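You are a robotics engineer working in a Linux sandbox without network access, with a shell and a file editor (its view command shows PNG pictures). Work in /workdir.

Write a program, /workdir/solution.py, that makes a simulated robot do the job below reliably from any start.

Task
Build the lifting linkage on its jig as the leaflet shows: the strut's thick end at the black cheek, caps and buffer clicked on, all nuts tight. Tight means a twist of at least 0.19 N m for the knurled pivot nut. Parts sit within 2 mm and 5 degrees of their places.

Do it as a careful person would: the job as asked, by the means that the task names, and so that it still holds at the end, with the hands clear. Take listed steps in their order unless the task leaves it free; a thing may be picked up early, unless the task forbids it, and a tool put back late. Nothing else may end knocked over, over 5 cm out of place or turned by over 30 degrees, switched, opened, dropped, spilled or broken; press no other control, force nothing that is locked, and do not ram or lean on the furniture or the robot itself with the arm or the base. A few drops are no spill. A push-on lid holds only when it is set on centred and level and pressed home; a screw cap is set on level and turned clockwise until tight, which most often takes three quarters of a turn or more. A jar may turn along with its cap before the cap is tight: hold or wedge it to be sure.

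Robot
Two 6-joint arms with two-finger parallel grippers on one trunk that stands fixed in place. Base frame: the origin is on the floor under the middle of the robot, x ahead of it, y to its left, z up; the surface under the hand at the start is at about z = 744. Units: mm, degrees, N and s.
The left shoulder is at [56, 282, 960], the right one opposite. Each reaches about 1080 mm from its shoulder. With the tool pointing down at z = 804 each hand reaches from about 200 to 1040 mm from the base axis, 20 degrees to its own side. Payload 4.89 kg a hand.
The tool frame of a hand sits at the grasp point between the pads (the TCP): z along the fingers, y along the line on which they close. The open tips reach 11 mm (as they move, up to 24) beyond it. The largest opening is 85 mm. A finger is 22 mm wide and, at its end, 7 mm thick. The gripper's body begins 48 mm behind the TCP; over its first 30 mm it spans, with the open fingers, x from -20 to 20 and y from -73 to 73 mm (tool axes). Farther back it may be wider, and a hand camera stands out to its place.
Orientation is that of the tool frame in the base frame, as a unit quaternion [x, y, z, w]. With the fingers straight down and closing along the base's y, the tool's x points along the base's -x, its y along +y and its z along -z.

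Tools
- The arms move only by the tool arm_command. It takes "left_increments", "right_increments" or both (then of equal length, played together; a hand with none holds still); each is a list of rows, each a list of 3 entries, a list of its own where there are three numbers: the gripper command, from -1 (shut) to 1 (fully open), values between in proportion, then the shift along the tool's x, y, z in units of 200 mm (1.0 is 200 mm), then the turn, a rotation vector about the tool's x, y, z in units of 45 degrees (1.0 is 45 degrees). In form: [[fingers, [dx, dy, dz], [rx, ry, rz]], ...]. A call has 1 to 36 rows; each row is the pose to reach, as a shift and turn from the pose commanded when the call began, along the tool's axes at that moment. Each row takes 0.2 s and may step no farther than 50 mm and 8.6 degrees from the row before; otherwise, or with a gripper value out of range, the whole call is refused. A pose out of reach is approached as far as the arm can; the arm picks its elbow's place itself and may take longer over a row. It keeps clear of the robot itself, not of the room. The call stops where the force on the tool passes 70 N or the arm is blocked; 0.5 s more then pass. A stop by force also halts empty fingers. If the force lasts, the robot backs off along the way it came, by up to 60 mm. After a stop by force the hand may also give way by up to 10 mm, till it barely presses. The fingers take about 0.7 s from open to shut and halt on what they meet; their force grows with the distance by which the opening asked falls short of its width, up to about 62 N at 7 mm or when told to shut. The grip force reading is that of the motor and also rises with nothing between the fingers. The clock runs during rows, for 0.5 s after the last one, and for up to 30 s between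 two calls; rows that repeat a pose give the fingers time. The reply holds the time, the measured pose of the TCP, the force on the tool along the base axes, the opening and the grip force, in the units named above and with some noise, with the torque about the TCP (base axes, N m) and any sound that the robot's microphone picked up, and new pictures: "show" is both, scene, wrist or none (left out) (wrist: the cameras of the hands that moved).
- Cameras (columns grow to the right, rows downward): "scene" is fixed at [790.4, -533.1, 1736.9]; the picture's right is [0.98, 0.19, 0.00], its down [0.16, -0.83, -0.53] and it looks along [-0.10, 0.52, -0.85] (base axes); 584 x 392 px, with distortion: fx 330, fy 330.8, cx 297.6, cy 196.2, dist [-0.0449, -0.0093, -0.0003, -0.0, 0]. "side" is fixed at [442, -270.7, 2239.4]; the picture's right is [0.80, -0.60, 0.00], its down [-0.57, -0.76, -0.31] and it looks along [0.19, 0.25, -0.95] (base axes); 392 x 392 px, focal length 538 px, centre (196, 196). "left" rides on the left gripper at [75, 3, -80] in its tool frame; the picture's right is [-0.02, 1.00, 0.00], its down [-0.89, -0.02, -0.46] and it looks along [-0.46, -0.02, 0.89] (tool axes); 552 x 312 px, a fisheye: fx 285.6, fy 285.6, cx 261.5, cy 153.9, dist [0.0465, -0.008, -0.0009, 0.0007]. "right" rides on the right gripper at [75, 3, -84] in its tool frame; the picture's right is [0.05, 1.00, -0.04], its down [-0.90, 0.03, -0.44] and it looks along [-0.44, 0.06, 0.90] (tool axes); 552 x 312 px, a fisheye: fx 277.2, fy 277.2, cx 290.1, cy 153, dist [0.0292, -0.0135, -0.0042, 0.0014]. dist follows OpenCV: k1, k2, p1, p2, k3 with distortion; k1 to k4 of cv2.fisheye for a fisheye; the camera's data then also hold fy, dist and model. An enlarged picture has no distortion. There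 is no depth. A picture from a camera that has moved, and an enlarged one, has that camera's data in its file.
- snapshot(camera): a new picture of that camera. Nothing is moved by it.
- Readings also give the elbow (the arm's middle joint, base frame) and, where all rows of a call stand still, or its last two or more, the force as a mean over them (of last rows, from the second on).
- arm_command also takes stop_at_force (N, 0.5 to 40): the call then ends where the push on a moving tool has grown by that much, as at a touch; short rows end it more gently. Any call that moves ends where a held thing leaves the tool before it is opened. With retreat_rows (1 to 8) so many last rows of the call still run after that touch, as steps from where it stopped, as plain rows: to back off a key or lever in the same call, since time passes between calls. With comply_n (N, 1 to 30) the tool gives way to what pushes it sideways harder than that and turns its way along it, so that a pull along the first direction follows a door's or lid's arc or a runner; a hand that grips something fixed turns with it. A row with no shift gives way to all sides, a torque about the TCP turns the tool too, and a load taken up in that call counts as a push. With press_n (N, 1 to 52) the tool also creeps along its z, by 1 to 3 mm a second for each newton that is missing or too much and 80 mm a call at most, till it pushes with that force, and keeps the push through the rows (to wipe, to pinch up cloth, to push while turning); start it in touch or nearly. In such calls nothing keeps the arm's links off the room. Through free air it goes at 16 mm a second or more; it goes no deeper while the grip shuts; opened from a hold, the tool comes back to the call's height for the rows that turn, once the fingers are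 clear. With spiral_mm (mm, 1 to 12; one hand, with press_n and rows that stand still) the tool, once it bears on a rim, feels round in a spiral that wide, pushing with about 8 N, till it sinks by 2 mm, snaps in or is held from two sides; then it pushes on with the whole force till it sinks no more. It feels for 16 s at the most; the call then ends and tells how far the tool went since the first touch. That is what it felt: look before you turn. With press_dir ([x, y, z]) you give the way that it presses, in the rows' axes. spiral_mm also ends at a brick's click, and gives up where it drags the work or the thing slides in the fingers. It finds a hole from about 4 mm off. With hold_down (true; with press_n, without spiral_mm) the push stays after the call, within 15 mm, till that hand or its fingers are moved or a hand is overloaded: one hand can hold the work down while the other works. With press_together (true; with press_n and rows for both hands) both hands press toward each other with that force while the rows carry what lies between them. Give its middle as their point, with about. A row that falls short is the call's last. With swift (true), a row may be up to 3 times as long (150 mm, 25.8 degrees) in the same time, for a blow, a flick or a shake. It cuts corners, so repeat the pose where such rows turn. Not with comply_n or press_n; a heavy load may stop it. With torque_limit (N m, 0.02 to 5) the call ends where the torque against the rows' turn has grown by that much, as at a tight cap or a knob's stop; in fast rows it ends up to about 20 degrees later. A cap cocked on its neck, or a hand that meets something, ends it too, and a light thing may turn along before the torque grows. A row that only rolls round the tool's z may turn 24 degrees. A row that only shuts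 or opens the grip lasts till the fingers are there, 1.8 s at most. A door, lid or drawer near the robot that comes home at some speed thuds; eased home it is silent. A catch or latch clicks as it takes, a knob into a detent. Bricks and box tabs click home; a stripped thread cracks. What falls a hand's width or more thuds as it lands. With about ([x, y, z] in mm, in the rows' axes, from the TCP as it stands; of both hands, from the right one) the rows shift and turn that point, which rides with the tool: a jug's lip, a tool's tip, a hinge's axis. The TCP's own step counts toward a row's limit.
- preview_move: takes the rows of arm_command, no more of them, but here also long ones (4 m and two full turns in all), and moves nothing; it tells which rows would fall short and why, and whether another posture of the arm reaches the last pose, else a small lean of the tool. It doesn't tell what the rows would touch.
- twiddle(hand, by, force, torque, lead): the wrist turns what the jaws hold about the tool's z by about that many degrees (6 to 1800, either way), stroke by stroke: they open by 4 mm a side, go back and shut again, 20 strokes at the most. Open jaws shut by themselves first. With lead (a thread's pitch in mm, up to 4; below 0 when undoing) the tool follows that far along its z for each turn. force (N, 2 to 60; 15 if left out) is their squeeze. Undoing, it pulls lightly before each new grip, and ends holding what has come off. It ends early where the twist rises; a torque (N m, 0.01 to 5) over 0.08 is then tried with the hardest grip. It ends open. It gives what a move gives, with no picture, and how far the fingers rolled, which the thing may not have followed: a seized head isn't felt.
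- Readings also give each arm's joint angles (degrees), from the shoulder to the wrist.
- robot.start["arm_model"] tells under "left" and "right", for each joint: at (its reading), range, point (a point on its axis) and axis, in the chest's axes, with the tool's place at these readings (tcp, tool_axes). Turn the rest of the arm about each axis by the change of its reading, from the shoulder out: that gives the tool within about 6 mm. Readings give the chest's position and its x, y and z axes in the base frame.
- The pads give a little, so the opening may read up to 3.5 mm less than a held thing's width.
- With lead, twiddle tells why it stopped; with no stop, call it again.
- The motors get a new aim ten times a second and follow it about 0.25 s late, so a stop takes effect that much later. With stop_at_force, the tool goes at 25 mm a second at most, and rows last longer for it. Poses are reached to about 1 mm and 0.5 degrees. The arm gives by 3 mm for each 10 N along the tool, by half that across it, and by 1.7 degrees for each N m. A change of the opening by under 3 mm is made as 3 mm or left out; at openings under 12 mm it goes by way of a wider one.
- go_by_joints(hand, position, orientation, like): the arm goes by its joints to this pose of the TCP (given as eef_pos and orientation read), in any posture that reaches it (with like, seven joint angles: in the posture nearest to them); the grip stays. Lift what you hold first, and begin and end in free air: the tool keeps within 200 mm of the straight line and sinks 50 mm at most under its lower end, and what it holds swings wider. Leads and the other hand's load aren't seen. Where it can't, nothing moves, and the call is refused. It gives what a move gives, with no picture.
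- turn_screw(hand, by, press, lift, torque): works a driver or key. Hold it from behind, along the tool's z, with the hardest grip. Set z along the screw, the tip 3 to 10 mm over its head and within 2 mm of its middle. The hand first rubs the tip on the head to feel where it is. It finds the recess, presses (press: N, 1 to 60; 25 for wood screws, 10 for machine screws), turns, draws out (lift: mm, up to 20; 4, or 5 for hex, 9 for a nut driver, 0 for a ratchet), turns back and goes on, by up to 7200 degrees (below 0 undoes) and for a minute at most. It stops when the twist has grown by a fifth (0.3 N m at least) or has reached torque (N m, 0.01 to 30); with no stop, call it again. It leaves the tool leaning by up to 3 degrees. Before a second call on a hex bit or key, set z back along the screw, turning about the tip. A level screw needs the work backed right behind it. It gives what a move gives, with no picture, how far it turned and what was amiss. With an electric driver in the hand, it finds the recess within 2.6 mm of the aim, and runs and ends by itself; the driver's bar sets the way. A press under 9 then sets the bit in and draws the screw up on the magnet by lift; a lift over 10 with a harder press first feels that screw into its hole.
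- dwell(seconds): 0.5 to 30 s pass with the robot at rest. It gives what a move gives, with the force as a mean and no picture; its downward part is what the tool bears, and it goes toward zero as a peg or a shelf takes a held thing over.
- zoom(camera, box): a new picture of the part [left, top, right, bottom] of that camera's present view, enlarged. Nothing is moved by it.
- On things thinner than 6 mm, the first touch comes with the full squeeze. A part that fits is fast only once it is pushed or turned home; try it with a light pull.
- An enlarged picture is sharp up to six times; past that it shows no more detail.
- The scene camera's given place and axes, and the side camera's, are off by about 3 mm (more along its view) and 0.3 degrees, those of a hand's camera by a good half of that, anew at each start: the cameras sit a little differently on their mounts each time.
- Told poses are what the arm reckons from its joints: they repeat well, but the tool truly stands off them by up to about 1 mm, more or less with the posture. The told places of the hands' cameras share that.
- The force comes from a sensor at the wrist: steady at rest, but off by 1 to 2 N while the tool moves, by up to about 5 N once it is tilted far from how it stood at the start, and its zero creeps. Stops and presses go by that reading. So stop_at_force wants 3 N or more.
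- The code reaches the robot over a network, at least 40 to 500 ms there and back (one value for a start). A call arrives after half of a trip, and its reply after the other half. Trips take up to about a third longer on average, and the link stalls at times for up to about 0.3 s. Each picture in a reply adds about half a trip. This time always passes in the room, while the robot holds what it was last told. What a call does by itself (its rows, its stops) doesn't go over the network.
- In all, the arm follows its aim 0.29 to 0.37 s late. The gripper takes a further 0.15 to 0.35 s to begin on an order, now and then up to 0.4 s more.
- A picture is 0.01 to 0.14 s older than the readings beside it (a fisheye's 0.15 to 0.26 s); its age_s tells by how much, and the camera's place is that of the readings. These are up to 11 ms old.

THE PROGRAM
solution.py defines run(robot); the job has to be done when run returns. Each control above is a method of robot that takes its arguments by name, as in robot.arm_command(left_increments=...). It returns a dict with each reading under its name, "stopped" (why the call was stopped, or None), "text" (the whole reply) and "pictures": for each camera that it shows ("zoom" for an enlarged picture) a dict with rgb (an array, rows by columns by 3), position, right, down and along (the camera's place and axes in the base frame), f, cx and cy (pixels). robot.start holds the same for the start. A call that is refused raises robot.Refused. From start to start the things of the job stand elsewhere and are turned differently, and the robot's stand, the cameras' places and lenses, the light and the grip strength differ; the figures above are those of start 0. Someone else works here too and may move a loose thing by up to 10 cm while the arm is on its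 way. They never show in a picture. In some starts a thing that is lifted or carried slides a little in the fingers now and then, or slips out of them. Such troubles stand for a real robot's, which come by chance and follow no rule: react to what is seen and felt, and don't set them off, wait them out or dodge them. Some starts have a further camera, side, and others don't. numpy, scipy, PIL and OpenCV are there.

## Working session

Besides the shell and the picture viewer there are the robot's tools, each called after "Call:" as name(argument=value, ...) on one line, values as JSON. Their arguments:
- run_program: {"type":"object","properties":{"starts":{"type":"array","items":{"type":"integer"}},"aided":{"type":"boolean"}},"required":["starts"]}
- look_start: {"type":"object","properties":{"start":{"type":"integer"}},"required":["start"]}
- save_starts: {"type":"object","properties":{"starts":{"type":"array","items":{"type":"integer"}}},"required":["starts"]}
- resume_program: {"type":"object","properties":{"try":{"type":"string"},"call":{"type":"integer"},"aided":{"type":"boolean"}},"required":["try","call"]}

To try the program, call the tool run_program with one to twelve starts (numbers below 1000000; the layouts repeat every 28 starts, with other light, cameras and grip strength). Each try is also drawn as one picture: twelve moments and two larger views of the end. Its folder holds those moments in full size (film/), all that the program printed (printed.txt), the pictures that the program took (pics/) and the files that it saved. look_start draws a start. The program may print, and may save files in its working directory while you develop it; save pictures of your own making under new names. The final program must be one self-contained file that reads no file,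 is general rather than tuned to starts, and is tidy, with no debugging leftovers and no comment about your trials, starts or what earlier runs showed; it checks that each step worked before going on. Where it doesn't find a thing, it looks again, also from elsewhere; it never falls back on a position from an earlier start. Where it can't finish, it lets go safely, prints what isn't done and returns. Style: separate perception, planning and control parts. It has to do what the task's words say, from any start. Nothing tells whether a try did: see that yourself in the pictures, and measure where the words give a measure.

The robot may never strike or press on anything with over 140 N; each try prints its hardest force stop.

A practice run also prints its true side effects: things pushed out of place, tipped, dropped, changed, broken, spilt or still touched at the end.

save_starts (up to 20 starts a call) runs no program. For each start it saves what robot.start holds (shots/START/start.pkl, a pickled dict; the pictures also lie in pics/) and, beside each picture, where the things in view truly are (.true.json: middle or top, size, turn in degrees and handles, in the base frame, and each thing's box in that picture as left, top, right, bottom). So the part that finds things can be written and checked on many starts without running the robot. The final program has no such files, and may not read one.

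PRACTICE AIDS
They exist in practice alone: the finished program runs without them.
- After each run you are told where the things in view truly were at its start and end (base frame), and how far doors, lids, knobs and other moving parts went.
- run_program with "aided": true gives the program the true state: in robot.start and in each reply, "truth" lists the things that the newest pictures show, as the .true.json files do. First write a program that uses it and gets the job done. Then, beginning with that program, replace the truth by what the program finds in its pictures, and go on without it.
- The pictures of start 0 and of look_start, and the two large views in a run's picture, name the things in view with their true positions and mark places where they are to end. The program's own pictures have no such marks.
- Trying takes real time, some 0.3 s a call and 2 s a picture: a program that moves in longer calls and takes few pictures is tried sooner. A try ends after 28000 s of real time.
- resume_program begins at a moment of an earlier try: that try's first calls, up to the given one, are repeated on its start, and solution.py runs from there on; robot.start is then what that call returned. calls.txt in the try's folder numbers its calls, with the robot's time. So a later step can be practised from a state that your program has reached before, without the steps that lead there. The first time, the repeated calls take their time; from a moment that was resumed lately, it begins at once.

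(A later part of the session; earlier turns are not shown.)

```bash
cd /workdir && cat dev/src/45_planner.py dev/src/40_reach.py
```

```text
@dataclass
class Leg:
    """One carry: a hand takes a part by a grasp and brings it to its seat or to a stop on the way."""
    part: Part
    side: str
    grasp: Grasp
    taken_as: np.ndarray            # the symmetry under which the part is taken
    goal: np.ndarray                # the pose to which the part, taken so, is brought
    is_last: bool
    cost: float


class Planner:
    """Chooses hands, grasps, stops and ways that are within reach and clear of other things."""

    HOVER = 65.0
    STOP_COST = 12.0

    def __init__(self, scene, reaches):
        self.scene, self.reaches = scene, reaches

    def _hold_cost(self, side, tool, grasp, others, most_lean):
        lean = np.degrees(np.arccos(np.clip(-tool[2, 2], -1, 1)))
        if lean > most_lean or tool[0, 0] > 0.7:
            return np.inf
        spare = self.reaches[side].spare(raised(tool, self.HOVER))
        if spare < 5:
            return np.inf
        points = carry(tool, grasp.points)
        gaps = others.distance(np.vstack([points, points + 5 * UP, points + 14 * UP]))
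        if gaps.min() < 0.4 or self.scene.over_ground(points).min() < -1:
            return np.inf
        beside = gaps[len(points):]
        return (lean / 8 + (lean / 14) ** 2 + 1.5 * (1 + tool[0, 0]) ** 2 + 40 / spare + grasp.cost / 2
                + 12 * np.exp(-beside.min() / 1.5) + 0.05 * np.exp(-beside / 6).sum())

    def _costs(self, part, pose, most_lean=52.0):
        """For each hand, grasp and symmetry, the cost of holding the part at this pose."""
        kind = part.kind
        others = (self.scene.solids(without=part) + self.scene.felt).near(place_of(pose), 130)
        return np.array([[self._hold_cost(side, pose @ symmetry @ grasp.tool, grasp, others, most_lean)
                          for symmetry in kind.symmetries]
                         for side, grasp in product(self.reaches, kind.grasps)])

    def _stops(self, part, toward, on_jig):
        """Poses in which the part can be set down: some between the arms, some on its way to a point."""
        scene, kind = self.scene, part.kind
        others, stops = scene.solids(without=part), []
        headings = [0] if kind.is_round else [heading(part.pose), heading(scene.jig), heading(scene.jig) + 90]
        places = carry(scene.jig, lattice(np.r_[-600:601:20], np.r_[-320:161:20], [0]))
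        shared = np.array([min(toward[0], 700), 0, toward[2]])
        for aim, angle in product((shared, (place_of(part.pose) + toward) / 2), headings):
            chosen = []
            for x, y, _ in places[norm((places - aim) * (1, 1.5, 0), axis=1).argsort()]:
                if len(chosen) * len(headings) >= 5:
                    break
                pose = shift(x, y, -kind.skin[:, 2].min()) @ turn(z=angle)
                floor = scene.floor_under(carry(pose, kind.footing))
                taken = any(norm(place_of(other)[:2] - (x, y)) < 50 for other in chosen)
                if taken or floor is None or floor > scene.bench and not on_jig:
                    continue
                points = carry(raised(pose, floor), kind.skin)
                points[:, 2] = points[:, 2].clip(floor + 9)
                if others.distance(points).min() > 8 and scene.over_ground(points).min() > 0:
                    chosen.append(raised(pose, floor))
            stops += chosen
        rolls = range(0, 180, 10) if kind is STRUT else [0]
        return [stop @ turn(x=roll) for stop, roll in product(stops, rolls)]

    def next_leg(self, part, goal):
        """The first carry of the cheapest way to the goal; without a goal, to the bare bench."""
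        kind = part.kind
        if part.is_toppled:
            return self._righting_leg(part)
        here = self._costs(part, part.pose)
        ends, there = [], []
        if goal is not None:
            ends, there = [goal], [self._costs(part, goal, 25.0 if kind is NUT else 52.0)]
        if not there or (here.min(1) + there[0].min(1)).min() > here.min() + there[0].min() + self.STOP_COST:
            stops = self._stops(part, place_of(part.pose if goal is None else goal), goal is not None)
            ends += stops
            there += [self._costs(part, stop) for stop in stops]
        if not ends:
            return None
        holding = np.min(there, axis=2)
        onward = np.zeros(len(ends))
        if goal is not None:
            onward[1:] = np.inf
            for _ in range(3):
                to_go = (holding + onward[:, None]).min(0)
                onward[1:] = (holding[1:] + to_go).min(1) + self.STOP_COST
        totals = here.min(1) + holding + onward[:, None]
        end, hold = np.unravel_index(totals.argmin(), totals.shape)
        if np.isinf(totals[end, hold]):
            return None
        side, grasp = list(product(self.reaches, kind.grasps))[hold]
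        return Leg(part, side, grasp, kind.symmetries[here[hold].argmin()],
                   ends[end] @ kind.symmetries[there[end][hold].argmin()],
                   goal is not None and end == 0, totals[end, hold])

    def best_leg(self, parts, goal=None):
        """The next carry of the one among these parts that is easiest to bring to the goal."""
        legs = filter(None, (self.next_leg(part, goal) for part in parts))
        return min(legs, key=lambda leg: leg.cost + norm(place_of(leg.goal) - leg.part.middle) / 120,
                   default=None)

    def _toppled_grasps(self, part):
        """Grasps of a round part that lies on its side or its head: across it, or by its two ends."""
        kind, width, axis = part.kind, part.kind.grasps[0].width, part.pose[:3, 2]
        waist = lattice([0], [0], np.arange(0, 26, 0.5))
        waist = waist[abs(kind.solids.distance(waist + (width / 2, 0, 0))) < 0.2]
        yaws = np.degrees(np.arctan2(axis[1], axis[0])) + np.arange(0, 360, 20 if axis[2] < -0.99 else 180)
        foot, fingers = shift(*part.middle[:2], part.points[:, 2].min()), finger_points(width + 2)
        slack = 7 + (2 * kind.radius - width if axis[2] < -0.5 else 0)
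        for yaw, pitch, aside, height in product(yaws, range(-36, 55, 9), range(-9, 10, 3), (1.5, 5, 11)):
            tool = (inv(part.pose) @ foot @ turn(z=yaw)
                    @ tool_pose((aside, 0, height + 11 * abs(np.sin(np.radians(pitch)))), 0, pitch)
                    @ shift(z=-tip_reach(width)))
            x, _, z = carry(inv(tool), waist).T
            covered = np.sum((abs(x) < 10.5) & (z < tip_reach(width) - 0.5)) / 2
            if covered >= 3 and kind.solids.distance(carry(tool, fingers)).min() > 0.9:
                yield Grasp(tool, width, 60 / covered, slack)
        length, (x, y, _) = kind.edges[:, 2].max(), part.pose[2, :3]
        for depth in (4, -width / 6):
            yield from grasps((0, 0, length / 2), length, -99, (-90, 90), (0, 20), depth, 20 - depth,
                              turn(z=np.degrees(np.arctan2(y, x))) @ turn(y=90))

    def _open_spots(self, part):
        """Three places on the bench with much room around them, not too far from this part."""
        scene, spots = self.scene, []
        places = lattice(np.r_[480:821:20], np.r_[-640:641:20], [scene.bench])
        merit = (sample(scene.free_room(part), places[:, :2] - scene.corner).clip(0, 90)
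                 - norm(places - part.middle, axis=1) / 12)
        for _ in range(3):
            spots.append(places[merit.argmax()])
            merit[norm(places - spots[-1], axis=1) < 50] = -np.inf
        return spots

    def _righting_leg(self, part):
        """A carry that turns a part from its head on to its side, or from its side on to its foot."""
        scene, best = self.scene, None
        wanted, leeway = (0, 8) if tilt_of(part.pose) < 135 else (90, 3)
        others, plain = scene.solids(without=part) + scene.felt, part.kind.grasps[0]
        spots, holds = self._open_spots(part), list(self._toppled_grasps(part))

        def cost_of(side, tool, grasp):
            return self._hold_cost(side, tool, grasp, others.near(place_of(tool), 130), 55)

        for side in self.reaches:
            ends = []
            for pitch in (-38, -30, -20, 0, 20, 30, 38, 46, 54):
                tools = [tool_pose(spot, yaw, pitch) for spot in spots for yaw in range(-90, 91, 30)]
                tools = [raised(tool, scene.bench + 1 - carry(tool, plain.points)[:, 2].min())
                         for tool in tools]
                ends.append(min(((cost_of(side, tool, plain), tool) for tool in tools), key=itemgetter(0)))
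            for grasp in holds:
                taking = cost_of(side, part.pose @ grasp.tool, grasp)
                for setting, tool in ends if np.isfinite(taking) else ():
                    goal = tool @ inv(grasp.tool)
                    fall = carry(goal, part.kind.skin)[:, 2].min() - scene.bench
                    cost = (taking + setting + self.STOP_COST + max(fall, 0) ** 2 / 4
                            + ((tilt_of(goal) - wanted) / leeway) ** 2)
                    if cost < (best.cost if best else np.inf):
                        best = Leg(part, side, grasp, np.eye(4), raised(goal, max(-fall, 0)), False, cost)
        return best

    def push(self, part, point, opening):
        """The hand and the tool pose with which to bear down on this point of a part."""
        others = self.scene.solids(without=part).near(point, 130)
        options = product(self.reaches, grasps(point, opening, point[2], range(0, 360, 15), (0, 8, 16), 0))
        cost, side, grasp = min(((self._hold_cost(side, raised(grasp.tool, 1), grasp, others, 90), side, grasp)
                                 for side, grasp in options), key=itemgetter(0))
        return (side, grasp.tool) if np.isfinite(cost) else None

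    def stroke(self, side, part, pose, grasp):
        """The angles between which a hand can turn a nut that it holds at this pose."""
        others = self.scene.solids(without=part).near(place_of(pose), 130)

        def farthest(way):
            for angle in range(5, 180, 5):
                tool = pose @ turn(z=way * angle) @ grasp.tool
                if tool[0, 0] > 0.35 or np.isinf(self._hold_cost(side, tool, grasp, others, 90)):
                    break
            return way * (angle - 5)

        first, last = farthest(1), farthest(-1)
        excess = max(first - last - 176, 0) / 2
        return first - excess, last + excess

    def way_out(self, part, tool, grasp):
        """The level shift after which the held part can rise without catching on another thing."""
        others = self.scene.solids(without=part).near(place_of(part.pose), part.kind.radius + 60)
        points = np.vstack([part.points, carry(tool, finger_points(grasp.width))]) + 1.5 * UP
        allowed = others.distance(points).clip(None, 2.5) - 0.7

        def overlap(slide):
            steps = [slide / 2] + [slide + height * UP for height in range(0, 41, 4)]
            return max((allowed - others.distance(points + step)).max() for step in steps)

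        slides = [np.zeros(3)] + [carry(turn(z=angle), (length, 0, 0))
                                  for length in (6, 12, 20, 30, 45) for angle in range(0, 360, 20)]
        if overlap(slides[0]) <= 0:
            return slides[0]
        return min(slides, key=lambda slide: max(overlap(slide), 0) + norm(slide) / 40)

    def route(self, side, start, end):
        """Corners of a way for an empty hand, above all parts and round taller things."""
        points = finger_points(50)[::3]
        hang = max(pose[2, 3] - carry(pose, points)[:, 2].min() for pose in (start, end))
        level = self.scene.jig[2, 3] + 70 + hang
        above = [raised(pose, max(0.0, level - pose[2, 3])) for pose in (start, end)]

        def fault(corners):
            path = path_through(corners, 30)
            return (sum(self.scene.over_ground(carry(pose, points)).min() < 10 for pose in path)
                    + sum(self.reaches[side].spare(pose) < 0 for pose in path))

        options = [above]
        for back in (40, 80, 140, 200) if fault(above) else ():
            options.append([above[0], *(moved(pose, (-back, 0, 0)) for pose in above), above[1]])
        return [*min(options, key=fault), end]

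    def _bends(self, side, start, end, toll):
        """The tool poses at the bends of the cheapest way over this map of costs."""
        ends = np.array([place_of(start), place_of(end)])
        spans = [np.arange(low - 120, high + 121, 35) for low, high in np.sort(ends[:, :2], axis=0).T]
        middle = raised(between(start, end, 0.5), 40)
        places = [place for place in lattice(*spans, [middle[2, 3]])
                  if self.reaches[side].spare(moved(middle, place - place_of(middle))) > 25]
        nodes = np.vstack([ends, *places])[:, :2] - self.scene.corner
        nodes = nodes[(np.arange(len(nodes)) < 2) | (sample(self.scene.room, nodes) > 10)]
        ways = nodes - nodes[:, None]
        costs = sum(sample(toll, nodes[:, None] + share * ways) for share in np.arange(0.5, 32) / 32)
        before = dijkstra(costs * norm(ways, axis=2) + 100, indices=1, return_predecessors=True)[1]
        chain = [0]
        while before[chain[-1]] >= 0:
            chain.append(before[chain[-1]])
        gone = np.cumsum(norm(np.diff(nodes[chain], axis=0), axis=1))
        bends = [between(start, end, length / gone[-1]) for length in gone[:-1]]
        for bend, node in zip(bends, chain[1:]):
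            bend[:2, 3] = nodes[node] + self.scene.corner
        return bends

    def carrying_route(self, side, start, end, part, hold):
        """A way to above the end that keeps the held part low, and off other things as far as it can."""
        scene, kind = self.scene, part.kind
        heights = scene.heights(part)
        toll = (1 + 3 * np.exp(-scene.free_room(part) / 20) + 40 * np.exp(-scene.leeway.clip(0) / 35)
                + cv2.GaussianBlur(heights, (0, 0), 8 + kind.radius / 8) / 6)
        bends = self._bends(side, start, end, toll) if kind.radius < 100 else []
        path = [start, start, *path_through([start, *bends, end], 22)]
        clear = np.maximum(cv2.dilate(heights, np.ones((21, 21))) + 10 + kind.radius / 12, 31)
        points = np.vstack([finger_points(50)[::2], carry(hold, kind.skin)])
        levels = []
        for pose in path:
            x, y, z = carry(pose, points).T
            levels.append(pose[2, 3] + (sample(clear, np.c_[x, y] - scene.corner) + scene.bench - z).max())
        levels[-1] = max(levels[-1], end[2, 3])
        levels = ndimage.grey_dilation(levels, structure=[-36, -18, 0, 0, 0, -18, -36])
        return [raised(pose, level - pose[2, 3]) for pose, level in zip(path, levels)]
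# ======================================================================================
# Planning
# ======================================================================================

def tool_pose(place, yaw=0.0, pitch=0.0):
    """Fingers down and the camera toward the robot; then turned upright, and about the closing axis."""
    return shift(*place) @ turn(z=yaw) @ POINTING_DOWN @ turn(y=pitch)


def lean_and_yaw(tool):
    """A tool's orientation as its lean from pointing down (x, y) and its turn about the upright."""
    lean = swing(-UP, tool[:3, 2])
    return np.r_[lean[:2], heading(turn(*-lean) @ tool @ POINTING_DOWN)]


def backed_off(tool, distance):
    """The tool moved as nearly upward as it can be while a part stays between its pads."""
    way = UP - tool[2, 1] * tool[:3, 1]
    return moved(tool, distance * way / norm(way))


def between(start, end, share):
    """The tool pose at this share of a straight way that never winds the wrist round its back."""
    first, last = (np.r_[place_of(pose), lean_and_yaw(pose)] for pose in (start, end))
    x, y, z, *lean, yaw = first + share * (last - first)
    return moved(tool_pose((x, y, z), yaw), turned=(*lean, 0))


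def path_through(poses, stride):
    """Tool poses along straight lines, at most so many mm and 8 degrees apart."""
    path = []
    for start, end in zip(poses, poses[1:]):
        *lean, yaw = lean_and_yaw(end) - lean_and_yaw(start)
        count = max(norm(place_of(end) - place_of(start)) / stride, (norm(lean) + abs(yaw)) / 8, 1)
        path += [between(start, end, share) for share in np.linspace(0, 1, int(np.ceil(count)) + 1)[1:]]
    return path


class Reach:
    """What one arm can reach with its elbow up and its wrist unwound."""

    def __init__(self, start, side):
        model = start["arm_model"][side]
        chest = shift(*start["chest position"])
        chest[:3, :3] = np.transpose(start["chest axes"])
        self.base, shoulder, _, elbow, forearm_end, wrist, flange = carry(chest, model["point"])
        across = chest[:3, :3] @ model["axis"][1]
        down = chest[:3, :3] @ model["axis"][6]
        self.length = sum(norm(np.cross(link, across))
                          for link in (elbow - shoulder, forearm_end - elbow))
        self.offset = (wrist - self.base) @ across
        self.neck = norm(np.cross(flange - wrist, down))
        self.hand = abs((carry(chest, model["tcp"]) - wrist) @ down)

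    def viewpoints(self, mount, point, distance, yaw, most_pitch=0):
        """Tool poses within reach whose camera looks at this point from so far, the most upright first."""
        tools = [tool_pose((0, 0, 0), yaw, pitch) for pitch in range(most_pitch, -40, -3)]
        tools = [moved(tool, point - carry(tool @ mount, (0, 0, distance))) for tool in tools]
        return [tool for tool in tools if self.spare(tool) > 15]

    def spare(self, tool):
        """How much farther the arm could stretch at this pose; below zero if it is not to be had."""
        centre = place_of(tool) - self.hand * tool[:3, 2] - self.base
        distance = norm(centre[:2])
        if distance < 300:
            return -1.0
        bearing = np.arctan2(centre[1], centre[0]) - np.arcsin(self.offset / distance)
        forward = np.array([np.cos(bearing), np.sin(bearing), 0])
        neck = np.cross(tool[:3, 2], np.cross(UP, forward))
        yaw = lean_and_yaw(tool)[2]
        if abs(yaw) > 135 or abs(yaw - np.degrees(bearing)) > 155 or norm(neck) < 0.5:
            return -1.0
        wrist = centre - self.neck * neck / norm(neck)
        return self.length - np.hypot(wrist @ forward, wrist[2])
```

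```bash
cd /workdir && cat dev/src/50_control.py dev/src/55_fitter.py
```

```text
# ======================================================================================
# Control
# ======================================================================================

class Trouble(Exception):
    """A step did not go as planned."""


class Hand:
    """One arm with its gripper and its camera."""

    def __init__(self, robot, side):
        self.robot, self.side = robot, side
        self.sign = 1 if side == "left" else -1
        self.reach = Reach(robot.start, side)
        self.reply = robot.snapshot(camera=side) | robot.start
        self.camera = HandCamera(self.reply["pictures"][side], self.pose)
        self.asked_opening = FULL_OPENING
        self.heard_snap = False

    def _reading(self, name):
        return self.reply[f"{self.side}_{name}"]

    @property
    def pose(self):
        pose = shift(*self._reading("eef_pos"))
        pose[:3, :3] = Rotation.from_quat(self._reading("orientation")).as_matrix()
        return pose

    @property
    def opening(self):
        return float(self._reading("opening"))

    def twist_about(self, point):
        """The torque on the tool, in N m, about the upright through this point."""
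        lever = (place_of(self.pose) - point) / 1000
        return (self._reading("wrist_torque") + np.cross(lever, self._reading("contact_force")))[2]

    def play(self, poses, origin=None, **options):
        """Plays these poses as rows from the present pose; returns why the call stopped, if it did."""
        fingers = float(np.clip(2 * self.asked_opening / FULL_OPENING - 1, -1, 1))
        steps = [inv(self.pose if origin is None else origin) @ pose for pose in poses]
        rows = [[fingers, (place_of(s) / 200).round(7).tolist(), (turn_of(s) / 45).round(7).tolist()]
                for s in steps]
        try:
            self.reply = self.robot.arm_command(**{f"{self.side}_increments": rows}, **options)
        except self.robot.Refused as refusal:
            raise Trouble(f"the {self.side} arm refused to move ({refusal})") from refusal
        self.heard_snap |= "snap" in self.reply["text"].partition("heard:")[2].partition("\n")[0]
        return self.reply["stopped"]

    def move(self, *goals, stride=42.0, rest=0, **options):
        """Goes through the goals by straight lines, so many mm a row, and rests for some rows."""
        path = path_through((self.pose, *goals), stride)
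        path += path[-1:] * rest
        for rows in np.array_split(path, -(-len(path) // 36)):
            stopped = self.play(rows, **options)
            if stopped:
                return stopped
            if not options and norm(place_of(self.pose) - place_of(rows[-1])) > 6:
                return "fell short"
        return None

    def go(self, *goals, stride=42.0):
        """A move through free air."""
        stopped = self.move(*goals, stride=stride, rest=2)
        if stopped == "fell short" and norm(place_of(self.pose) - place_of(goals[-1])) < 30:
            stopped = self.move(goals[-1], rest=2)
        if stopped:
            raise Trouble(f"the {self.side} arm was stopped ({stopped})")

    def settle(self, goal):
        """Goes to a pose nearby, as exactly as the arm can."""
        for _ in range(3):
            self.go(goal, stride=15)
            if norm((place_of(self.pose) - place_of(goal))[:2]) < 0.35:
                break

    def feel(self, goal, force):
        """Goes slowly toward the goal; tells whether it met something."""
        return bool(self.move(goal, stride=4, stop_at_force=force))

    def press(self, force, rows=4, **options):
        """Bears straight down with this force."""
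        self.play([self.pose] * rows, press_n=force, press_dir=(-self.pose[2, :3]).tolist(), **options)

    def push_home(self, force, height):
        """Presses till the tool is down at this height or sinks no more, and eases off again."""
        for _ in range(4):
            before = self.pose[2, 3]
            self.press(force, 6 + int(min(max(before - height, 0), 20) / 2))
            if self.pose[2, 3] < height + 0.5 or self.pose[2, 3] > before - 0.3:
                break
        self.press(2)

    def set_fingers(self, opening):
        self.asked_opening = opening
        self.play([self.pose] * 2)

    def look(self, points):
        """An enlarged picture of these points of the base frame."""
        area = self.camera.box_around(carry(inv(self.pose), points))
        picture = self.robot.zoom(camera=self.side, box=area)["pictures"]["zoom"]
        return View(picture, self.camera, self.opening)

    def look_ahead(self):
        """A picture of all that lies before the camera."""
        rays = [(-62, 0, 100), (62, 0, 100), (0, -70, 100), (0, 70, 100)]
        return self.look(carry(self.pose @ self.camera.mount, rays))

    def look_over(self, points):
        """Pictures of those of the points that are in view; a long thing is taken in halves."""
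        local = carry(inv(self.pose @ self.camera.mount), points)
        points = points[(abs(local[:, :2]) < local[:, 2:] * (0.7, 0.62)).all(1)]
        if len(points) < 4:
            return []
        along = carry(inv(self.pose), points)[:, 0]
        if np.ptp(along) < 190:
            return [self.look(points)]
        return [self.look(points[abs(along - end) < 110]) for end in (along.min(), along.max())]
SNUG, TIGHT = 0.1, 0.3              # N m


class Fitter:
    """One hand at work: it looks at parts, takes them, carries them and puts them in place."""

    def __init__(self, hand, scene, planner, jig):
        self.hand, self.scene, self.planner = hand, scene, planner
        self.jig = jig                  # where this arm's own readings put the jig
        self.part = self.grasp = None
        self.hold = None                # the pose of the held part in the tool frame

    def can_go(self, tool):
        """Whether the open hand reaches this pose and touches nothing there."""
        points = carry(tool, finger_points(FULL_OPENING))
        return min(self.hand.reach.spare(tool), self.scene.over_ground(points).min(),
                   self.scene.solids().distance(points).min()) > 10

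    def travel(self, tool):
        self.hand.go(*self.planner.route(self.hand.side, self.hand.pose, tool))

    def bring_over(self, pose):
        """Carries the held part to this pose, or as low over it as is clear."""
        hand = self.hand
        hand.go(*self.planner.carrying_route(hand.side, hand.pose, self.holding_at(pose), self.part, self.hold),
                stride=30)

    def viewpoint(self, tool):
        """A pose above this one from which both ends of a long part are in view."""
        tool = raised(tool, 135) @ shift(90)
        while not self.can_go(tool) and tool[0, 3] > 450:
            tool = moved(tool, (-10, 0, 0))
        return tool

    def look_around(self, place):
        """Wide views of the bench around this place."""
        hand, views = self.hand, []
        hand.asked_opening = FULL_OPENING
        for aside in ((-90, -70, 0), (-90, 70, 0), (20, 0, 0)):
            tool = tool_pose(np.add((max(place[0], 520), place[1], self.scene.bench + 300), aside), pitch=12)
            while not self.can_go(tool) and tool[0, 3] > 450:
                tool = moved(tool, (-10, 5 * hand.sign, 0)) @ turn(y=-1)
            self.travel(tool)
            views.append(hand.look_ahead())
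        return views

    def inspect(self, part):
        """Looks at a supposed part from several sides; returns how it fits best."""
        hand, views, size = self.hand, [], part.kind.radius + 14
        hand.asked_opening = FULL_OPENING
        for yaws in ((-80, -55, -30), (0,), (80, 55, 30)):
            tools = [tool for yaw in yaws
                     for tool in hand.reach.viewpoints(hand.camera.mount, part.middle, 175 + 1.1 * size, yaw)
                     if self.can_go(tool)]
            if tools:
                self.travel(tools[0])
                views.append(hand.look(part.middle + lattice((-size, size), (-size, size), [0])))
        return identify(views, part.kind, part.pose, self.scene.solids().near(part.middle, size + 50))

    def locate(self, part, views, reach):
        """Corrects a part's pose from a new look at it, together with the earlier views."""
        kind, newest = part.kind, self.hand.look_over(part.points)
        screens = self.scene.solids().near(place_of(part.pose), 200)
        freedom = ((3, 3, 0.7, 0, 0, 0) if kind.is_round else (3, 3, 2, 10, 1, 2) if kind is STRUT
                   else (3, 3, 1.5, 0.5, 0.5, 2))
        rolls = np.arange(-90, 90, 10) if kind is STRUT and not views else [0]
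        views += newest
        pose = Matcher(views, kind.edges, part.pose, screens).search(
            level_shifts(reach), freedom, turn(z=heading(part.pose))[:3, :3], lattice(rolls, [0], [0])).pose
        if Matcher(newest, kind.edges, pose, screens).refine(pose, (1, 1, 1, 0, 0, 0)).support < 0.45:
            raise Trouble(f"the {kind.name} is not where it was seen")
        part.pose = pose

    def pick(self, leg):
        """Shuts the fingers on a part; returns False if a closer look calls for another grasp."""
        hand, part, grasp = self.hand, leg.part, leg.grasp
        part.pose = part.pose @ leg.taken_as
        hand.asked_opening = FULL_OPENING
        views = []
        if part.kind.radius > 100:
            self.travel(self.viewpoint(raised(part.pose @ grasp.tool, 35)))
            planned = part.pose
            self.locate(part, views, 6)
            if norm(turn_of(inv(planned) @ part.pose)) > 5:
                return False
        hand.asked_opening = grasp.opening
        self.travel(raised(backed_off(part.pose @ grasp.tool, 22), Planner.HOVER - 22))
        self.locate(part, views, 6)
        hand.go(backed_off(part.pose @ grasp.tool, 22), stride=15)
        self.locate(part, views, 2)
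        if hand.feel(part.pose @ grasp.tool, 6):
            self.scene.felt += finger_solids(grasp.opening).near((0, 0, 20), grasp.opening / 2).at(hand.pose)
            raise Trouble("the fingers met something")
        hand.set_fingers(0)
        self.part, self.grasp, self.hold = part, grasp, inv(hand.pose) @ part.pose
        self.check_hold()
        return True

    def lift(self):
        hand = self.hand
        slide = self.planner.way_out(self.part, hand.pose, self.grasp)
        if slide.any():
            hand.feel(moved(hand.pose, slide + 1.5 * UP), 15)
        hand.go(raised(hand.pose, 25), stride=10)
        self.check_hold()

    def check_hold(self):
        """Makes sure that the part is between the fingers, and finds how it sits there."""
        hand, kind = self.hand, self.part.kind
        if not self.is_holding:
            raise Trouble(f"the {kind.name} is not in the fingers")
        views = hand.look_over(carry(hand.pose @ self.hold, kind.skin))
        tool = views[0].tool
        pads, axes, spin = tool @ shift(z=15), tool[:3, :3], 0 if kind.is_round else 1
        on_pads = inv(pads) @ tool @ self.hold
        screens = self.scene.solids(without=self.part).near(place_of(tool), 90) + kind.solids.at(tool @ self.hold)
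        matcher = Matcher(views, edges_at(on_pads, kind.edges), pads, screens)
        fit = matcher.refine(pads, (0.5, 1, 0, 0.5, 1, spin), axes=axes)
        if fit.seen < 35:
            return
        if kind is not BAR:         # whose ends are out of view
            slid = matcher.search(lattice(np.r_[-8:9], [0], np.r_[-4:11:2]), (3, 0.7, 3, 0.5, 5, spin),
                                  axes=axes, turns=lattice([0], np.r_[-18:19:2], [0]))
            fit = slid if slid.support > fit.support + 0.15 else fit
        if fit.support < 0.35:
            raise Trouble(f"the {kind.name} has turned in the fingers")
        self.hold = inv(tool) @ fit.pose @ on_pads

    @property
    def is_holding(self):
        return self.part is not None and -4.5 < self.hand.opening - self.grasp.width < 2

    def holding_at(self, pose):
        """The tool pose that puts the held part at this pose."""
        return pose @ inv(self.hold)

    def gap(self, goal):
        """How far the held part is above this pose."""
        return (self.hand.pose @ self.hold)[2, 3] - goal[2, 3]

    def look_at_seat(self, seat):
        span = np.linspace(-1, 1, 9) * (seat.kind.radius + 40)
        return self.hand.look_over(carry(self.jig @ seat.pose, lattice(span, span, [0])))

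    def _screens(self):
        """All that may hide a piece of the jig, where this arm finds it."""
        solids = self.scene.solids(without=self.part).near(place_of(self.jig), 220)
        solids = solids.at(self.jig @ inv(self.scene.jig))
        return solids if self.part is None else solids + self.part.kind.solids.at(self.hand.pose @ self.hold)

    def locate_jig(self, views, without=None):
        matcher = Matcher(views, self.scene.assembly_edges(without), self.jig, self._screens())
        fit = matcher.search(level_shifts(3), (1.5, 1.5, 0, 0, 0, 0.15))
        if fit.support < 0.3:
            raise Trouble("the jig does not look as it should")
        self.jig = fit.pose

    def insert(self, leg, seat):
        """Brings the held part on to its pins or into its pocket, and lets go of it.

        Returns whether it was felt or heard to go all the way.
        """
        hand = self.hand
        on_jig = inv(self.scene.jig) @ leg.goal
        unturned = THREAD_LENGTH if seat.kind is NUT else 0.0
        self.bring_over(raised(self.jig @ on_jig, seat.entry + 14))
        for attempt in range(3):
            self.check_hold()
            self.locate_jig(self.look_at_seat(seat))
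            goal = self.jig @ on_jig
            hand.settle(self.holding_at(raised(goal, seat.entry + 3)))
            hand.heard_snap = False
            hand.feel(raised(hand.pose, unturned - self.gap(goal) - 1.5), 8)
            if not self.is_holding:
                raise Trouble(f"the {seat.kind.name} has slipped out")
            if attempt and self.gap(goal) > seat.entry - 2.5:
                hand.press(12, spiral_mm=4)
            if seat.force == FIRM or self.gap(goal) > unturned + 1:
                hand.push_home(seat.force, hand.pose[2, 3] - self.gap(goal) + unturned)
            if self.gap(goal) < seat.entry - 2.5:
                break
            hand.go(raised(hand.pose, 30), stride=10)
        else:
            raise Trouble(f"the {seat.kind.name} does not go in")
        felt_home = hand.heard_snap if seat.kind in (CAP, BUFFER) else self.gap(goal) < 2
        self.part.pose, self.part.seat = self.scene.jig @ seat.pose, seat
        if seat.kind is NUT:
            self.screw(goal)
        self.let_go()
        return felt_home or seat.kind is NUT

    def screw(self, goal):
        """Runs the held nut down its thread with a light grip, and tightens it with a hard one."""
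        hand, grasp, gap = self.hand, self.grasp, self.gap(goal)
        nut = hand.pose @ self.hold
        home = shift(*place_of(nut)[:2], goal[2, 3]) @ turn(z=heading(nut))
        first, last = self.planner.stroke(hand.side, self.part, home, grasp)
        pace = 22.0 if grasp.tool[2, 2] < -0.999 else 12.0

        def tool_at(angle):
            return self.holding_at(raised(home, max(gap - 0.5, 0)) @ turn(z=angle))

        def sweep(opening, start, end):
            angles = np.linspace(start, end, int(np.ceil(abs(end - start) / pace)) + 1)
            hand.asked_opening = opening
            hand.play([tool_at(angle) for angle in angles], origin=tool_at(start), swift=True)
            return hand.twist_about(place_of(home))

        start = 0.0
        while gap > -4 and first - last > 25:
            twist = sweep(grasp.width - 2, start, last)
            gap -= THREAD_PITCH * (start - last) / 360
            idle, start = sweep(grasp.opening, last, first), first
            log('   stroke', round(gap,1), first, last, '%.2f %.2f'%(twist, idle))
            if norm(place_of(hand.pose) - place_of(tool_at(first))) > 1:
                hand.go(tool_at(first))
            for angle in np.arange(first, first - 15, -1.5) if twist - idle > SNUG else ():
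                if sweep(0, angle, angle - 1.5) - idle > TIGHT:
                    return
        raise Trouble("the nut does not get tight")

    def looks_seated(self, part):
        hand, kind, seat = self.hand, part.kind, part.seat
        if kind.radius > 100:
            self.travel(self.viewpoint(hand.pose))
        goal = self.jig @ seat.pose
        views = hand.look_over(carry(goal, kind.skin))
        self.locate_jig(views if kind.radius > 100 else self.look_at_seat(seat), without=part)
        goal = self.jig @ seat.pose
        tilt = 0.3 if kind.is_round else 3
        fit = Matcher(views, kind.edges, goal, self._screens()).search(
            lattice([0], [0], np.arange(-1, seat.entry + 3)), (0.1, 0.1, 5, tilt, tilt, 0))
        return fit.support > 0.5 and abs(carry(fit.pose, kind.footing) - carry(goal, kind.footing)).max() < 1.4

    def push(self, tool, opening, seat):
        """Bears down with the fingertips; returns how far above this tool pose they come to rest."""
        hand, tool = self.hand, self.jig @ inv(self.scene.jig) @ tool
        hand.asked_opening = opening
        self.travel(raised(tool, seat.entry + 12))
        hand.feel(raised(tool, -1), 6)
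        hand.push_home(seat.force, tool[2, 3])
        gap = hand.pose[2, 3] - tool[2, 3]
        hand.go(raised(hand.pose, 45), stride=15)
        return gap

    def set_down(self, goal):
        self.bring_over(raised(goal, 20))
        self.check_hold()
        self.hand.feel(self.holding_at(raised(goal, -1.5)), 5)
        self.part.pose = goal
        self.let_go()

    def let_go(self):
        self.hand.set_fingers(self.grasp.opening)
        self.part = None
        self.hand.go(backed_off(self.hand.pose, 35), stride=15)
```

```bash
cd /workdir && cat dev/src/20_models.py dev/src/37_scene.py
```

```text
# ======================================================================================
# Models of the hand, the jig and the parts
# ======================================================================================

FULL_OPENING = 85.4
FIRM = 52.0
POINTING_DOWN = turn(y=180)


def tip_reach(opening):
    """How far the fingertips stand beyond the TCP; the fingers swing on links."""
    return np.sqrt(57.5 ** 2 - (37 - (FULL_OPENING - opening) / 2) ** 2) - 33


def finger_solids(opening):
    """Both fingers and the palm, in the tool frame."""
    y, tip = opening / 2, tip_reach(opening)
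    link = shift(0, 13.2, -77.5) @ turn(x=-np.degrees(np.arcsin((y - 5.7) / 57.5)))
    finger = (box((-11, 11), (y, y + 8), (tip - 38, tip))
              + box((-8, 8), (y + 8, y + 15), (tip - 32, tip - 10))
              + box((-14, 14), (y + 2, y + 22), (tip - 46, tip - 32))
              + box((-14, 14), (y + 14, y + 32), (-85, tip - 44))
              + box((-20, 20), (-6, 6), (0, 63.5)).at(link))
    return finger + finger.at(turn(z=180)) + box((-38, 38), (-42, 42), (-150, -66), 30)


def finger_points(opening):
    """Points on the hand's outside, its camera included, in the tool frame."""
    y, tip = opening / 2, tip_reach(opening)
    levels = ((0, 11, 8), (5, 11, 8), (10, 11, 13), (17, 11, 15), (25, 11, 17), (33, 14, 21),
              (40, 20, 25), (46, 20, 32), (60, 20, 34))
    finger = np.vstack([lattice(np.linspace(-x, x, 6), np.linspace(y, y + out, 3), [tip - back])
                        for back, x, out in levels])
    body = lattice(np.linspace(-55, 100, 14), [-20, 0, 20], [-66])
    return np.vstack([finger, finger * (1, -1, 1), body])


POCKET_X, PIN_Y, EYE_X = 140.0, 42.0, 122.4
JIG_HEIGHT = 10.0
THREAD_PITCH, THREAD_LENGTH = 1.5, 9.0
JIG_HALF = (204.0, 84.0)
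PINS = ((0, -PIN_Y), (0, PIN_Y))
COLUMN_STUD, HEAD_STUD, BUFFER_PEG = (18, -10), (-18, 10), (-14, 0)

# The jig's frame lies in the middle of its top face, with x from COLUMN to HEAD.
JIG_MARKS = np.vstack([frame(24, 50, 0, (s * POCKET_X, 0)) for s in (-1, 1)]
                      + [frame(30, 8, 0, (s * 62, -72)) for s in (-1, 1)]
                      + [ring(5.35, 0.2, at) for at in product((-194, 194), (-74, 74))])
JIG_RIM = frame(*JIG_HALF, 0, corner=8)
JIG_GUIDES = union((box((-35.3, 35.3), (62.3, 69.3), (0, 6.7))
                    + box((28.3, 35.3), (45, 62.3), (0, 6.7))
                    + box((-35.3, -28.3), (45, 62.3), (0, 6.7))).at(shift(x) @ turn(z=angle))
                   for x in (-POCKET_X, POCKET_X) for angle in (0, 180))
JIG_SOLIDS = JIG_GUIDES + box(*[(-half, half) for half in JIG_HALF], (-JIG_HEIGHT, 0), 6)


@dataclass(frozen=True, eq=False)
class Grasp:
    tool: np.ndarray                # the tool's pose in the part's frame
    width: float
    cost: float
    slack: float = 7.0              # by how much wider the fingers come and go

    @property
    def opening(self):
        return self.width + self.slack

    @cached_property
    def points(self):
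        """The outside of the hand, open and shut, in the tool frame."""
        return np.vstack([finger_points(self.opening), finger_points(self.width)[::3]])


def grasps(at, width, floor, yaws=(0,), pitches=(0,), depth=7.0, cost=0.0, about=np.eye(4)):
    """Grasps of a point, pitched about the closing axis, with the fingertips kept above a floor."""
    result = []
    for yaw, pitch in product(yaws, sorted({sign * pitch for pitch in pitches for sign in (-1, 1)})):
        slant = np.radians(abs(pitch))
        beyond = min(depth, (at[2] - floor - 11 * np.sin(slant)) / np.cos(slant))
        aside = np.sign(pitch) * min(5.0, 11 * np.tan(slant)) * (beyond < 3)
        tool = (shift(*at) @ about @ turn(z=yaw) @ POINTING_DOWN @ turn(y=pitch)
                @ shift(aside, 0, beyond + abs(aside) * np.tan(slant) - tip_reach(width)))
        result.append(Grasp(tool, width, cost))
    return result


def plate_grasps():
    """Grasps across a cheek; the shallow ones serve where it leans with one edge on the bench."""
    return [grasp for y in (0, -12, 12, -24, 24, -36, 36)
            for floor, pitches, cost in ((1.3, (0, 8, 16), 0), (4.2, (0,), 20))
            for grasp in grasps((0, y, 4.5), 56, floor, (-90, 90), pitches, cost=cost + (y / 16) ** 2)]


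ROUND_PITCHES = (0, 8, 16, 24, 32, 40)


@dataclass(frozen=True, eq=False)
class Kind:
    """A kind of part. Its frame has z upward when the part is built in."""
    name: str
    count: int
    solids: Solids
    edges: np.ndarray
    face: float                     # height of the flat outline by which it is searched for
    colours: tuple                  # pairs of a colour's name and points that show it
    least_support: float            # below this, a fit from afar is taken for something else
    grasps: list
    pushes: tuple                   # where fingertips can push it home: x, y, z and their opening
    symmetries: tuple = (np.eye(4),)
    rests: tuple = (0.0,)           # heights of its frame over the bench, as it may be found

    @cached_property
    def radius(self):
        return norm(self.edges[:, :2], axis=1).max()

    @cached_property
    def skin(self):
        return self.solids.skin()

    @cached_property
    def middle(self):
        return np.array([0, 0, (self.skin[:, 2].max() / 2) if self.is_round else self.face])

    @cached_property
    def tumbles(self):
        """The turns about its middle by which it may have come to lie after a fall."""
        if self.is_round:
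            turns = [turn(z=angle) @ turn(y=tilt) for tilt in range(0, 181, 30)
                     for angle in (range(0, 360, 20 if tilt == 90 else 30) if tilt % 180 else [0])]
        else:
            depth, length = np.ptp(self.edges[:, 1::-1], axis=0)
            turns = [turn(x, y) for x in np.linspace(-20, 20, 3 + 2 * int(depth / 60))
                     for y in np.linspace(-16, 16, 3 + 2 * int(length / 50))]
        return [shift(*self.middle) @ turned @ shift(*-self.middle) for turned in turns]

    @property
    def footing(self):
        return self.colours[0][1]

    @property
    def is_round(self):
        return self.symmetries is ANY_TURN


ANY_TURN = tuple(turn(z=angle) for angle in range(0, 360, 15))
HALF_TURN = (np.eye(4), turn(z=180))
PLATE = box((-28, 28), (-62, 62), (0, 7.6), 5)
PLATE_RIM = frame(28, 62, 7.4, corner=6)


def pinned_cheek(name, colour, stud, pegs):
    solids = PLATE + post(7, (8, 15), stud) + post(4, (15, 28.3), stud)
    edges = [PLATE_RIM, ring(7, 14.6, stud), ring(4, 28.3, stud), ring(2.7, 29.6, stud)]
    for at in PINS:
        solids += post(6, (8, 39.7), at) + post(5, (39.7, 55.7), at)
        edges += [ring(6, 39.7, at), ring(4.6, 55.7, at), ring(3.6, 56.5, at),
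                  outline(6, (*at, 20), (*at, 38), 3)]
    for at in pegs:
        solids += post(4, (8, 15.6), at)
        edges += [ring(4, 15.6, at), ring(2.7, 17, at)]
    by_pin = [grasp for at in PINS for grasp in grasps(
        (*at, 33), 12, 10, range(0, 360, 45), (0, 15, 30), depth=12, cost=8)]
    by_pin = [grasp for grasp in by_pin
              if solids.distance(carry(grasp.tool, finger_points(grasp.opening))).min() > 2]
    return Kind(name, 1, solids, np.vstack(edges), 7.4,
                ((colour, lattice((-20, 20), (-54, -30, 30, 54), [8])),), 0.52, plate_grasps() + by_pin,
                tuple((*at, 56.5, 0) for at in PINS))


def outer_cheek(name, colour):
    edges = np.vstack([frame(28, 62, 8, corner=6)] + [ring(6.3, 8, at) for at in PINS])
    return Kind(name, 1, PLATE, edges, 8.0, ((colour, lattice((-18, 18), (-52, -20, 20, 52), [8])),),
                0.55, plate_grasps(), ((0, -19, 8, 0), (0, 19, 8, 0)), HALF_TURN, rests=(12.0, 0.0))


def linkage_bar():
    eyes = ((-POCKET_X, 0), (POCKET_X, 0))
    solids = box((-128, 128), (-13, 13), (0, 21.5)) + union(post(16.4, (0, 21), at) for at in eyes)
    edges = [ring(*rim, at) for at in eyes for rim in ((9.9, 21), (10.9, 22), (16.4, 21.5))]
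    edges += [line((-124, y, 21.5), (124, y, 21.5), 5) for y in (-12.9, 12.9)]
    holds = [grasp for x in (0, -15, 15, -30, 30, -45, 45)
             for floor, pitches, cost in ((3, (0, 10, 20), 0), (12, (0,), 20))
             for grasp in grasps((x, 0, 12), 26, floor, (0,), pitches, 9, cost + (x / 10) ** 2)]
    return Kind("linkage bar", 2, solids, np.vstack(edges), 21.5,
                (("metal", lattice(range(-120, 121, 30), [0], [22])),), 0.6, holds,
                ((-118, 0, 22, 0), (118, 0, 22, 0)), HALF_TURN)


def gas_strut():
    """Its frame lies on its axis between the eyes, with x from the thick end to the rod's."""
    eyes = ((-EYE_X, 0), (EYE_X, 0))
    solids = ((post(9.3, (-108.4, 19.5)) + post(3.9, (-114, 114))).at(turn(y=90))
              + union(post(9, (-3.3, 3.3), at) for at in eyes))
    edges = [ring(radius, side * z, at) for at in eyes for side in (-1, 1)
             for radius, z in ((4.4, 3.35), (5, 4), (8.4, 4), (9, 3.35))]
    edges += [outline(9.3, (-105, 0, 0), (17, 0, 0), 2.5), outline(3.9, (24, 0, 0), (104, 0, 0), 3)]
    edges += [edges_at(turn(y=90), ring(9.4, x)) for x in (-60, -31.5)]
    colours = (("black", lattice((-100, -85, -70, -20, -5, 10), [0], [0])),
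               ("white", lattice((-50, -46, -42), [0], [0])))
    holds = grasps((-30, 0, 0), 18.6, -11, (0, 180), (0, 12, 24))
    holds += [grasp for x, cost in ((-30, 2), (-60, 16), (0, 16)) for roll in range(-90, 90, 10)
              for grasp in grasps((x, 0, 0), 18.6, -4, (0, 180), cost=cost, about=turn(x=roll))]
    return Kind("gas strut", 1, solids, np.vstack(edges), 0.0, colours, 0.42, holds,
                ((-90, 0, 9.3, 0), (95, 0, 3.9, 0)), (np.eye(4), turn(x=180)), rests=(20.0, 12.0))


def plug(name, count, colour, radius, height, chamfer):
    """A closed plastic cylinder that is pushed on to a stud."""
    shoulder, top = height - chamfer, radius - chamfer
    edges = [ring(radius, shoulder), ring(top, height), ring(radius, 0.3), ring(4.6, 0),
             outline(radius, (0, 0, 1), (0, 0, shoulder))]
    return Kind(name, count, post(radius, (0, shoulder)) + post(top, (shoulder, height)),
                np.vstack(edges), shoulder, ((colour, ring(top / 2, height)[::4, :3]),), 0.56,
                grasps((0, 0, 0.6 * height), 2 * radius, 1.5, pitches=ROUND_PITCHES),
                ((0, 0, height, 0),), ANY_TURN)


COLUMN_CHEEK = pinned_cheek("pinned column cheek", "black", COLUMN_STUD, [BUFFER_PEG])
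HEAD_CHEEK = pinned_cheek("pinned head cheek", "white", HEAD_STUD, [])
OUTER_COLUMN_CHEEK = outer_cheek("outer column cheek", "black")
OUTER_HEAD_CHEEK = outer_cheek("outer head cheek", "white")
BAR = linkage_bar()
STRUT = gas_strut()
CAP = plug("eye cap", 2, "red", 7.9, 9.6, 1.1)
BUFFER = plug("buffer", 1, "yellow", 9.5, 19.6, 2.0)
BUSH = Kind("flanged bush", 4, post(14, (0, 2.7)) + post(9.5, (2.7, 23.7)),
            np.vstack([ring(13.9, 2.7), ring(9.5, 23.7), ring(8.3, 25.6), ring(6.9, 25.6),
                       ring(13.9, 0.3), ring(6.9, 0), outline(9.5, (0, 0, 8), (0, 0, 23))]),
            24.6, (("bronze", ring(8.2, 25)[::4, :3]), ("hole", ring(2, 25)[::5, :3])), 0.39,
            grasps((0, 0, 17), 19, 6, pitches=ROUND_PITCHES, depth=9), ((0, 0, 25.6, 15),), ANY_TURN)
NUT = Kind("knurled pivot nut", 4, post(13.9, (0, 12)),
           np.vstack([ring(5.3, 12), ring(13.8, 12), ring(5.3, 0), ring(13.2, 0)]),
           12.0, (("metal", ring(9.5, 12)[::4, :3]), ("hole", ring(1.5, 12)[::5, :3])), 0.63,
           grasps((0, 0, 7), 27.8, 2.5, pitches=ROUND_PITCHES), ((0, 0, 12, 15),), ANY_TURN)
KINDS = (COLUMN_CHEEK, HEAD_CHEEK, OUTER_COLUMN_CHEEK, OUTER_HEAD_CHEEK, BAR, STRUT,
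         CAP, BUFFER, BUSH, NUT)

# Each colour as a share of white, and the least and the most by which the light may scale it.
COLOURS = {"white": ((0.9, 0.88, 0.85), 0.7, 1.5), "black": ((0.25, 0.25, 0.25), 0.2, 1.6),
           "metal": ((0.55, 0.54, 0.52), 0.6, 2.0), "hole": ((0.05, 0.05, 0.04), 0.0, 4.0),
           "red": ((0.82, 0.26, 0.18), 0.6, 1.4), "yellow": ((0.95, 0.78, 0.2), 0.7, 1.4),
           "bronze": ((0.43, 0.36, 0.19), 0.6, 1.6)}


@dataclass(frozen=True, eq=False)
class Seat:
    """Where a part belongs, in the jig's frame."""
    kind: Kind
    where: str
    pose: np.ndarray
    entry: float                    # how far above its place the part first meets a pin or a guide
    force: float = 15.0             # the push that it may take to get there

    def __str__(self):
        return f"{self.kind.name} {self.where}"


def leaflet():
    """The seats in the order of the leaflet."""
    column, head = shift(-POCKET_X), shift(POCKET_X)
    studs = {"column": column @ shift(*COLUMN_STUD), "head": head @ shift(*HEAD_STUD)}
    rows = {"rear": PIN_Y, "front": -PIN_Y}
    pins = {f"on the {row} {end} pin": cheek @ shift(0, y)
            for end, cheek in (("column", column), ("head", head)) for row, y in rows.items()}
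    slant = np.degrees(np.arctan2(*place_of(studs["head"])[1::-1]))
    return [Seat(COLUMN_CHEEK, "in its pocket", column, 6.7),
            Seat(HEAD_CHEEK, "in its pocket", head, 6.7),
            Seat(STRUT, "on the studs", shift(z=19) @ turn(z=slant), 14.6),
            *(Seat(CAP, f"on the {end} stud", raised(stud, 23), 6.6, FIRM) for end, stud in studs.items()),
            Seat(BUFFER, "on its peg", column @ shift(*BUFFER_PEG, 8), 9.0, FIRM),
            *(Seat(BUSH, where, raised(pin, 8), 48.5) for where, pin in pins.items()),
            *(Seat(BAR, f"on the {row} bushes", shift(0, y, 11.2), 22.4, FIRM) for row, y in rows.items()),
            Seat(OUTER_COLUMN_CHEEK, "on its pins", raised(column, 33.6), 22.9),
            Seat(OUTER_HEAD_CHEEK, "on its pins", raised(head, 33.6), 22.9),
            *(Seat(NUT, where, raised(pin, 41.6), 14.9) for where, pin in pins.items())]
@dataclass(eq=False)
class Part:
    kind: Kind
    pose: np.ndarray
    seat: Seat = None               # where it has been built in

    @property
    def solids(self):
        return self.kind.solids.at(self.pose)

    @property
    def points(self):
        return carry(self.pose, self.kind.skin)

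    @property
    def middle(self):
        return carry(self.pose, self.kind.middle)

    @property
    def is_toppled(self):
        return self.kind.is_round and tilt_of(self.pose) > 40

    def is_over(self, pose):
        """Whether it would come into this pose by sinking straight down."""
        here = carry(self.pose, self.kind.footing)
        return not self.is_toppled and any(
            abs(here - carry(pose @ symmetry, self.kind.footing))[:, :2].max() < 2.5
            for symmetry in self.kind.symmetries)


class Scene:
    """What is known of the bench, the jig and the parts."""

    def __init__(self, jig, survey):
        self.jig = jig
        self.bench = jig[2, 3] - JIG_HEIGHT
        self.parts = []
        self.felt = Solids()
        self._take_in(survey)
        self.map_bench(survey)

    def map_bench(self, survey):
        """Maps the bare bench, and how high the things that are not parts may stand."""
        rim = carry(self.jig, JIG_RIM[:, :3])
        bare = survey.bare_bench(self.bench, np.vstack([rim] + [part.points for part in self.parts]))
        top = survey.covered_by(np.argwhere(bare)[::50, ::-1] + survey.corner, 0)
        others = opened(top & ~bare, 3) & ~survey.covered_by(rim, 8)
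        bulky = others.copy()
        for part in self.parts:
            under = survey.covered_by(part.points, 12)
            bulky &= ~under
            if not part.kind.rests[0]:
                bare |= under & others
                others &= ~under
        depth = inland(opened(bulky, 25))
        self.corner = survey.corner
        self.room = inland(bare)
        self.leeway = inland(top & (depth == 0)) - inland(~top) - depth     # from its edge and tall things
        self.relief = np.float32(np.where(depth > 0, np.minimum(80 + 2.5 * depth, 300),
                                          5 * opened(others, 5)))

    def _take_in(self, survey):
        """Adds the parts that the survey shows lying the right way up."""
        for kind in KINDS:
            for fit in survey.find(kind, self.bench + np.array(kind.rests)):
                part = Part(kind, fit.pose)
                if fit.support > kind.least_support and self.missing(kind) and self.is_new(part):
                    self.parts.append(part)

    def is_new(self, part):
        """Whether this part would lie where nothing else is known to be."""
        inside = carry(part.pose, part.kind.footing - 2.5 * UP)
        return np.mean(self.solids().distance(inside) < 1) < 0.3 and all(
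            norm((other.middle - part.middle) * (1, 1, 0.4)) > 12
            for other in self.loose() if abs(other.kind.radius - part.kind.radius) < 40)

    def misfit(self, part):
        """By how many mm this part would float in the air or be sunk into something."""
        gap = self.solids().distance(part.points).min()
        over_bench = part.points[:, 2].min() - self.bench
        stand = 22 if sample(self.relief, part.points[:, :2] - self.corner).any() else 0
        return max(-gap, -over_bench, min(gap, over_bench - stand), 0)

    def gone_from(self, survey, place):
        """The loose parts near this place that the survey does not show where they were."""
        fits = {part: survey.fit(part.kind, part.pose)
                for part in self.loose() if norm(part.middle - place) < 200}
        return [part for part, fit in fits.items() if fit.seen and fit.support < 0.8 * part.kind.least_support]

    def suspects(self, survey, kind):
        """Poses near which a lost part of this kind may lie, the likeliest first."""
        heights = self.bench + np.arange(0, 56, 5 if kind.is_round else 10)
        if kind in (CAP, BUFFER, BUSH):
            fits = survey.find_by_hue(kind, heights)
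        else:
            fits = [fit for fit in survey.find(kind, heights, 8) if self.is_new(Part(kind, fit.pose))]
            fits.sort(key=lambda fit: self.misfit(Part(kind, fit.pose)) / 60 - fit.support)
        known = [part for part in self.parts if part.kind is kind or {kind, part.kind} == {BUFFER, BUSH}]
        chosen = []
        for part in (Part(kind, fit.pose) for fit in fits):
            on_bench = sample(self.leeway, part.points[:, :2] - self.corner).min() > -min(kind.radius + 10, 40)
            if on_bench and all(norm((other.middle - part.middle)[:2]) > 14 for other in known + chosen):
                chosen.append(part)
        return [part.pose for part in chosen]

    def missing(self, kind):
        return kind.count - sum(part.kind is kind for part in self.parts)

    def is_filled(self, seat):
        return any(part.seat is seat for part in self.parts)

    def loose(self, kind=None):
        return [part for part in self.parts if part.seat is None and kind in (None, part.kind)]

    def in_the_way_of(self, seat):
        """The loose parts that lie where this seat's part has to go."""
        space = seat.kind.solids.at(self.jig @ seat.pose)
        return [part for part in self.loose() if space.distance(part.points).min() < 6]

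    def crowding(self, parts):
        """The two loose parts that lie closest to these, if they lie within a finger's width."""
        space = union(part.solids for part in parts)
        gaps = {part: space.distance(part.points).min() for part in self.loose() if part not in parts}
        return [part for part in sorted(gaps, key=gaps.get)[:2] if gaps[part] < 22]

    def solids(self, without=None):
        return JIG_SOLIDS.at(self.jig) + union(part.solids for part in self.parts if part is not without)

    def heights(self, without):
        """A map of how high over the bench things stand."""
        heights = np.zeros_like(self.relief)
        prisms = [carry(pose, lattice(*zip(-half, half))) for pose, half, _ in self.solids(without).prisms]
        for corners in sorted(prisms, key=lambda corners: corners[:, 2].max()):
            hull = cv2.convexHull(np.int32(corners[:, :2] - self.corner))
            cv2.fillConvexPoly(heights, hull, corners[:, 2].max() - self.bench)
        return np.maximum(heights, self.relief)

    def free_room(self, without):
        """A map of how far the bench is bare around each place."""
        return np.minimum(self.room, inland(self.heights(without) == 0))

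    def over_ground(self, points):
        """How far each point is above the bench or what else stands on it."""
        return points[:, 2] - self.bench - sample(self.relief, points[:, :2] - self.corner)

    def floor_under(self, points):
        """The height of the flat, bare surface that lies under all these points, if there is one."""
        if sample(self.room, points[:, :2] - self.corner).min() > 18:
            return self.bench
        on_jig = (abs(carry(inv(self.jig), points)[:, :2]) < (85, 68)).all()
        return self.jig[2, 3] if on_jig else None

    def assembly_edges(self, without=None):
        """The edges of the jig and of what is built on it, in the jig's frame."""
        return np.vstack([JIG_MARKS] + [edges_at(part.seat.pose, part.kind.edges)
                                        for part in self.parts if part.seat and part is not without])
```

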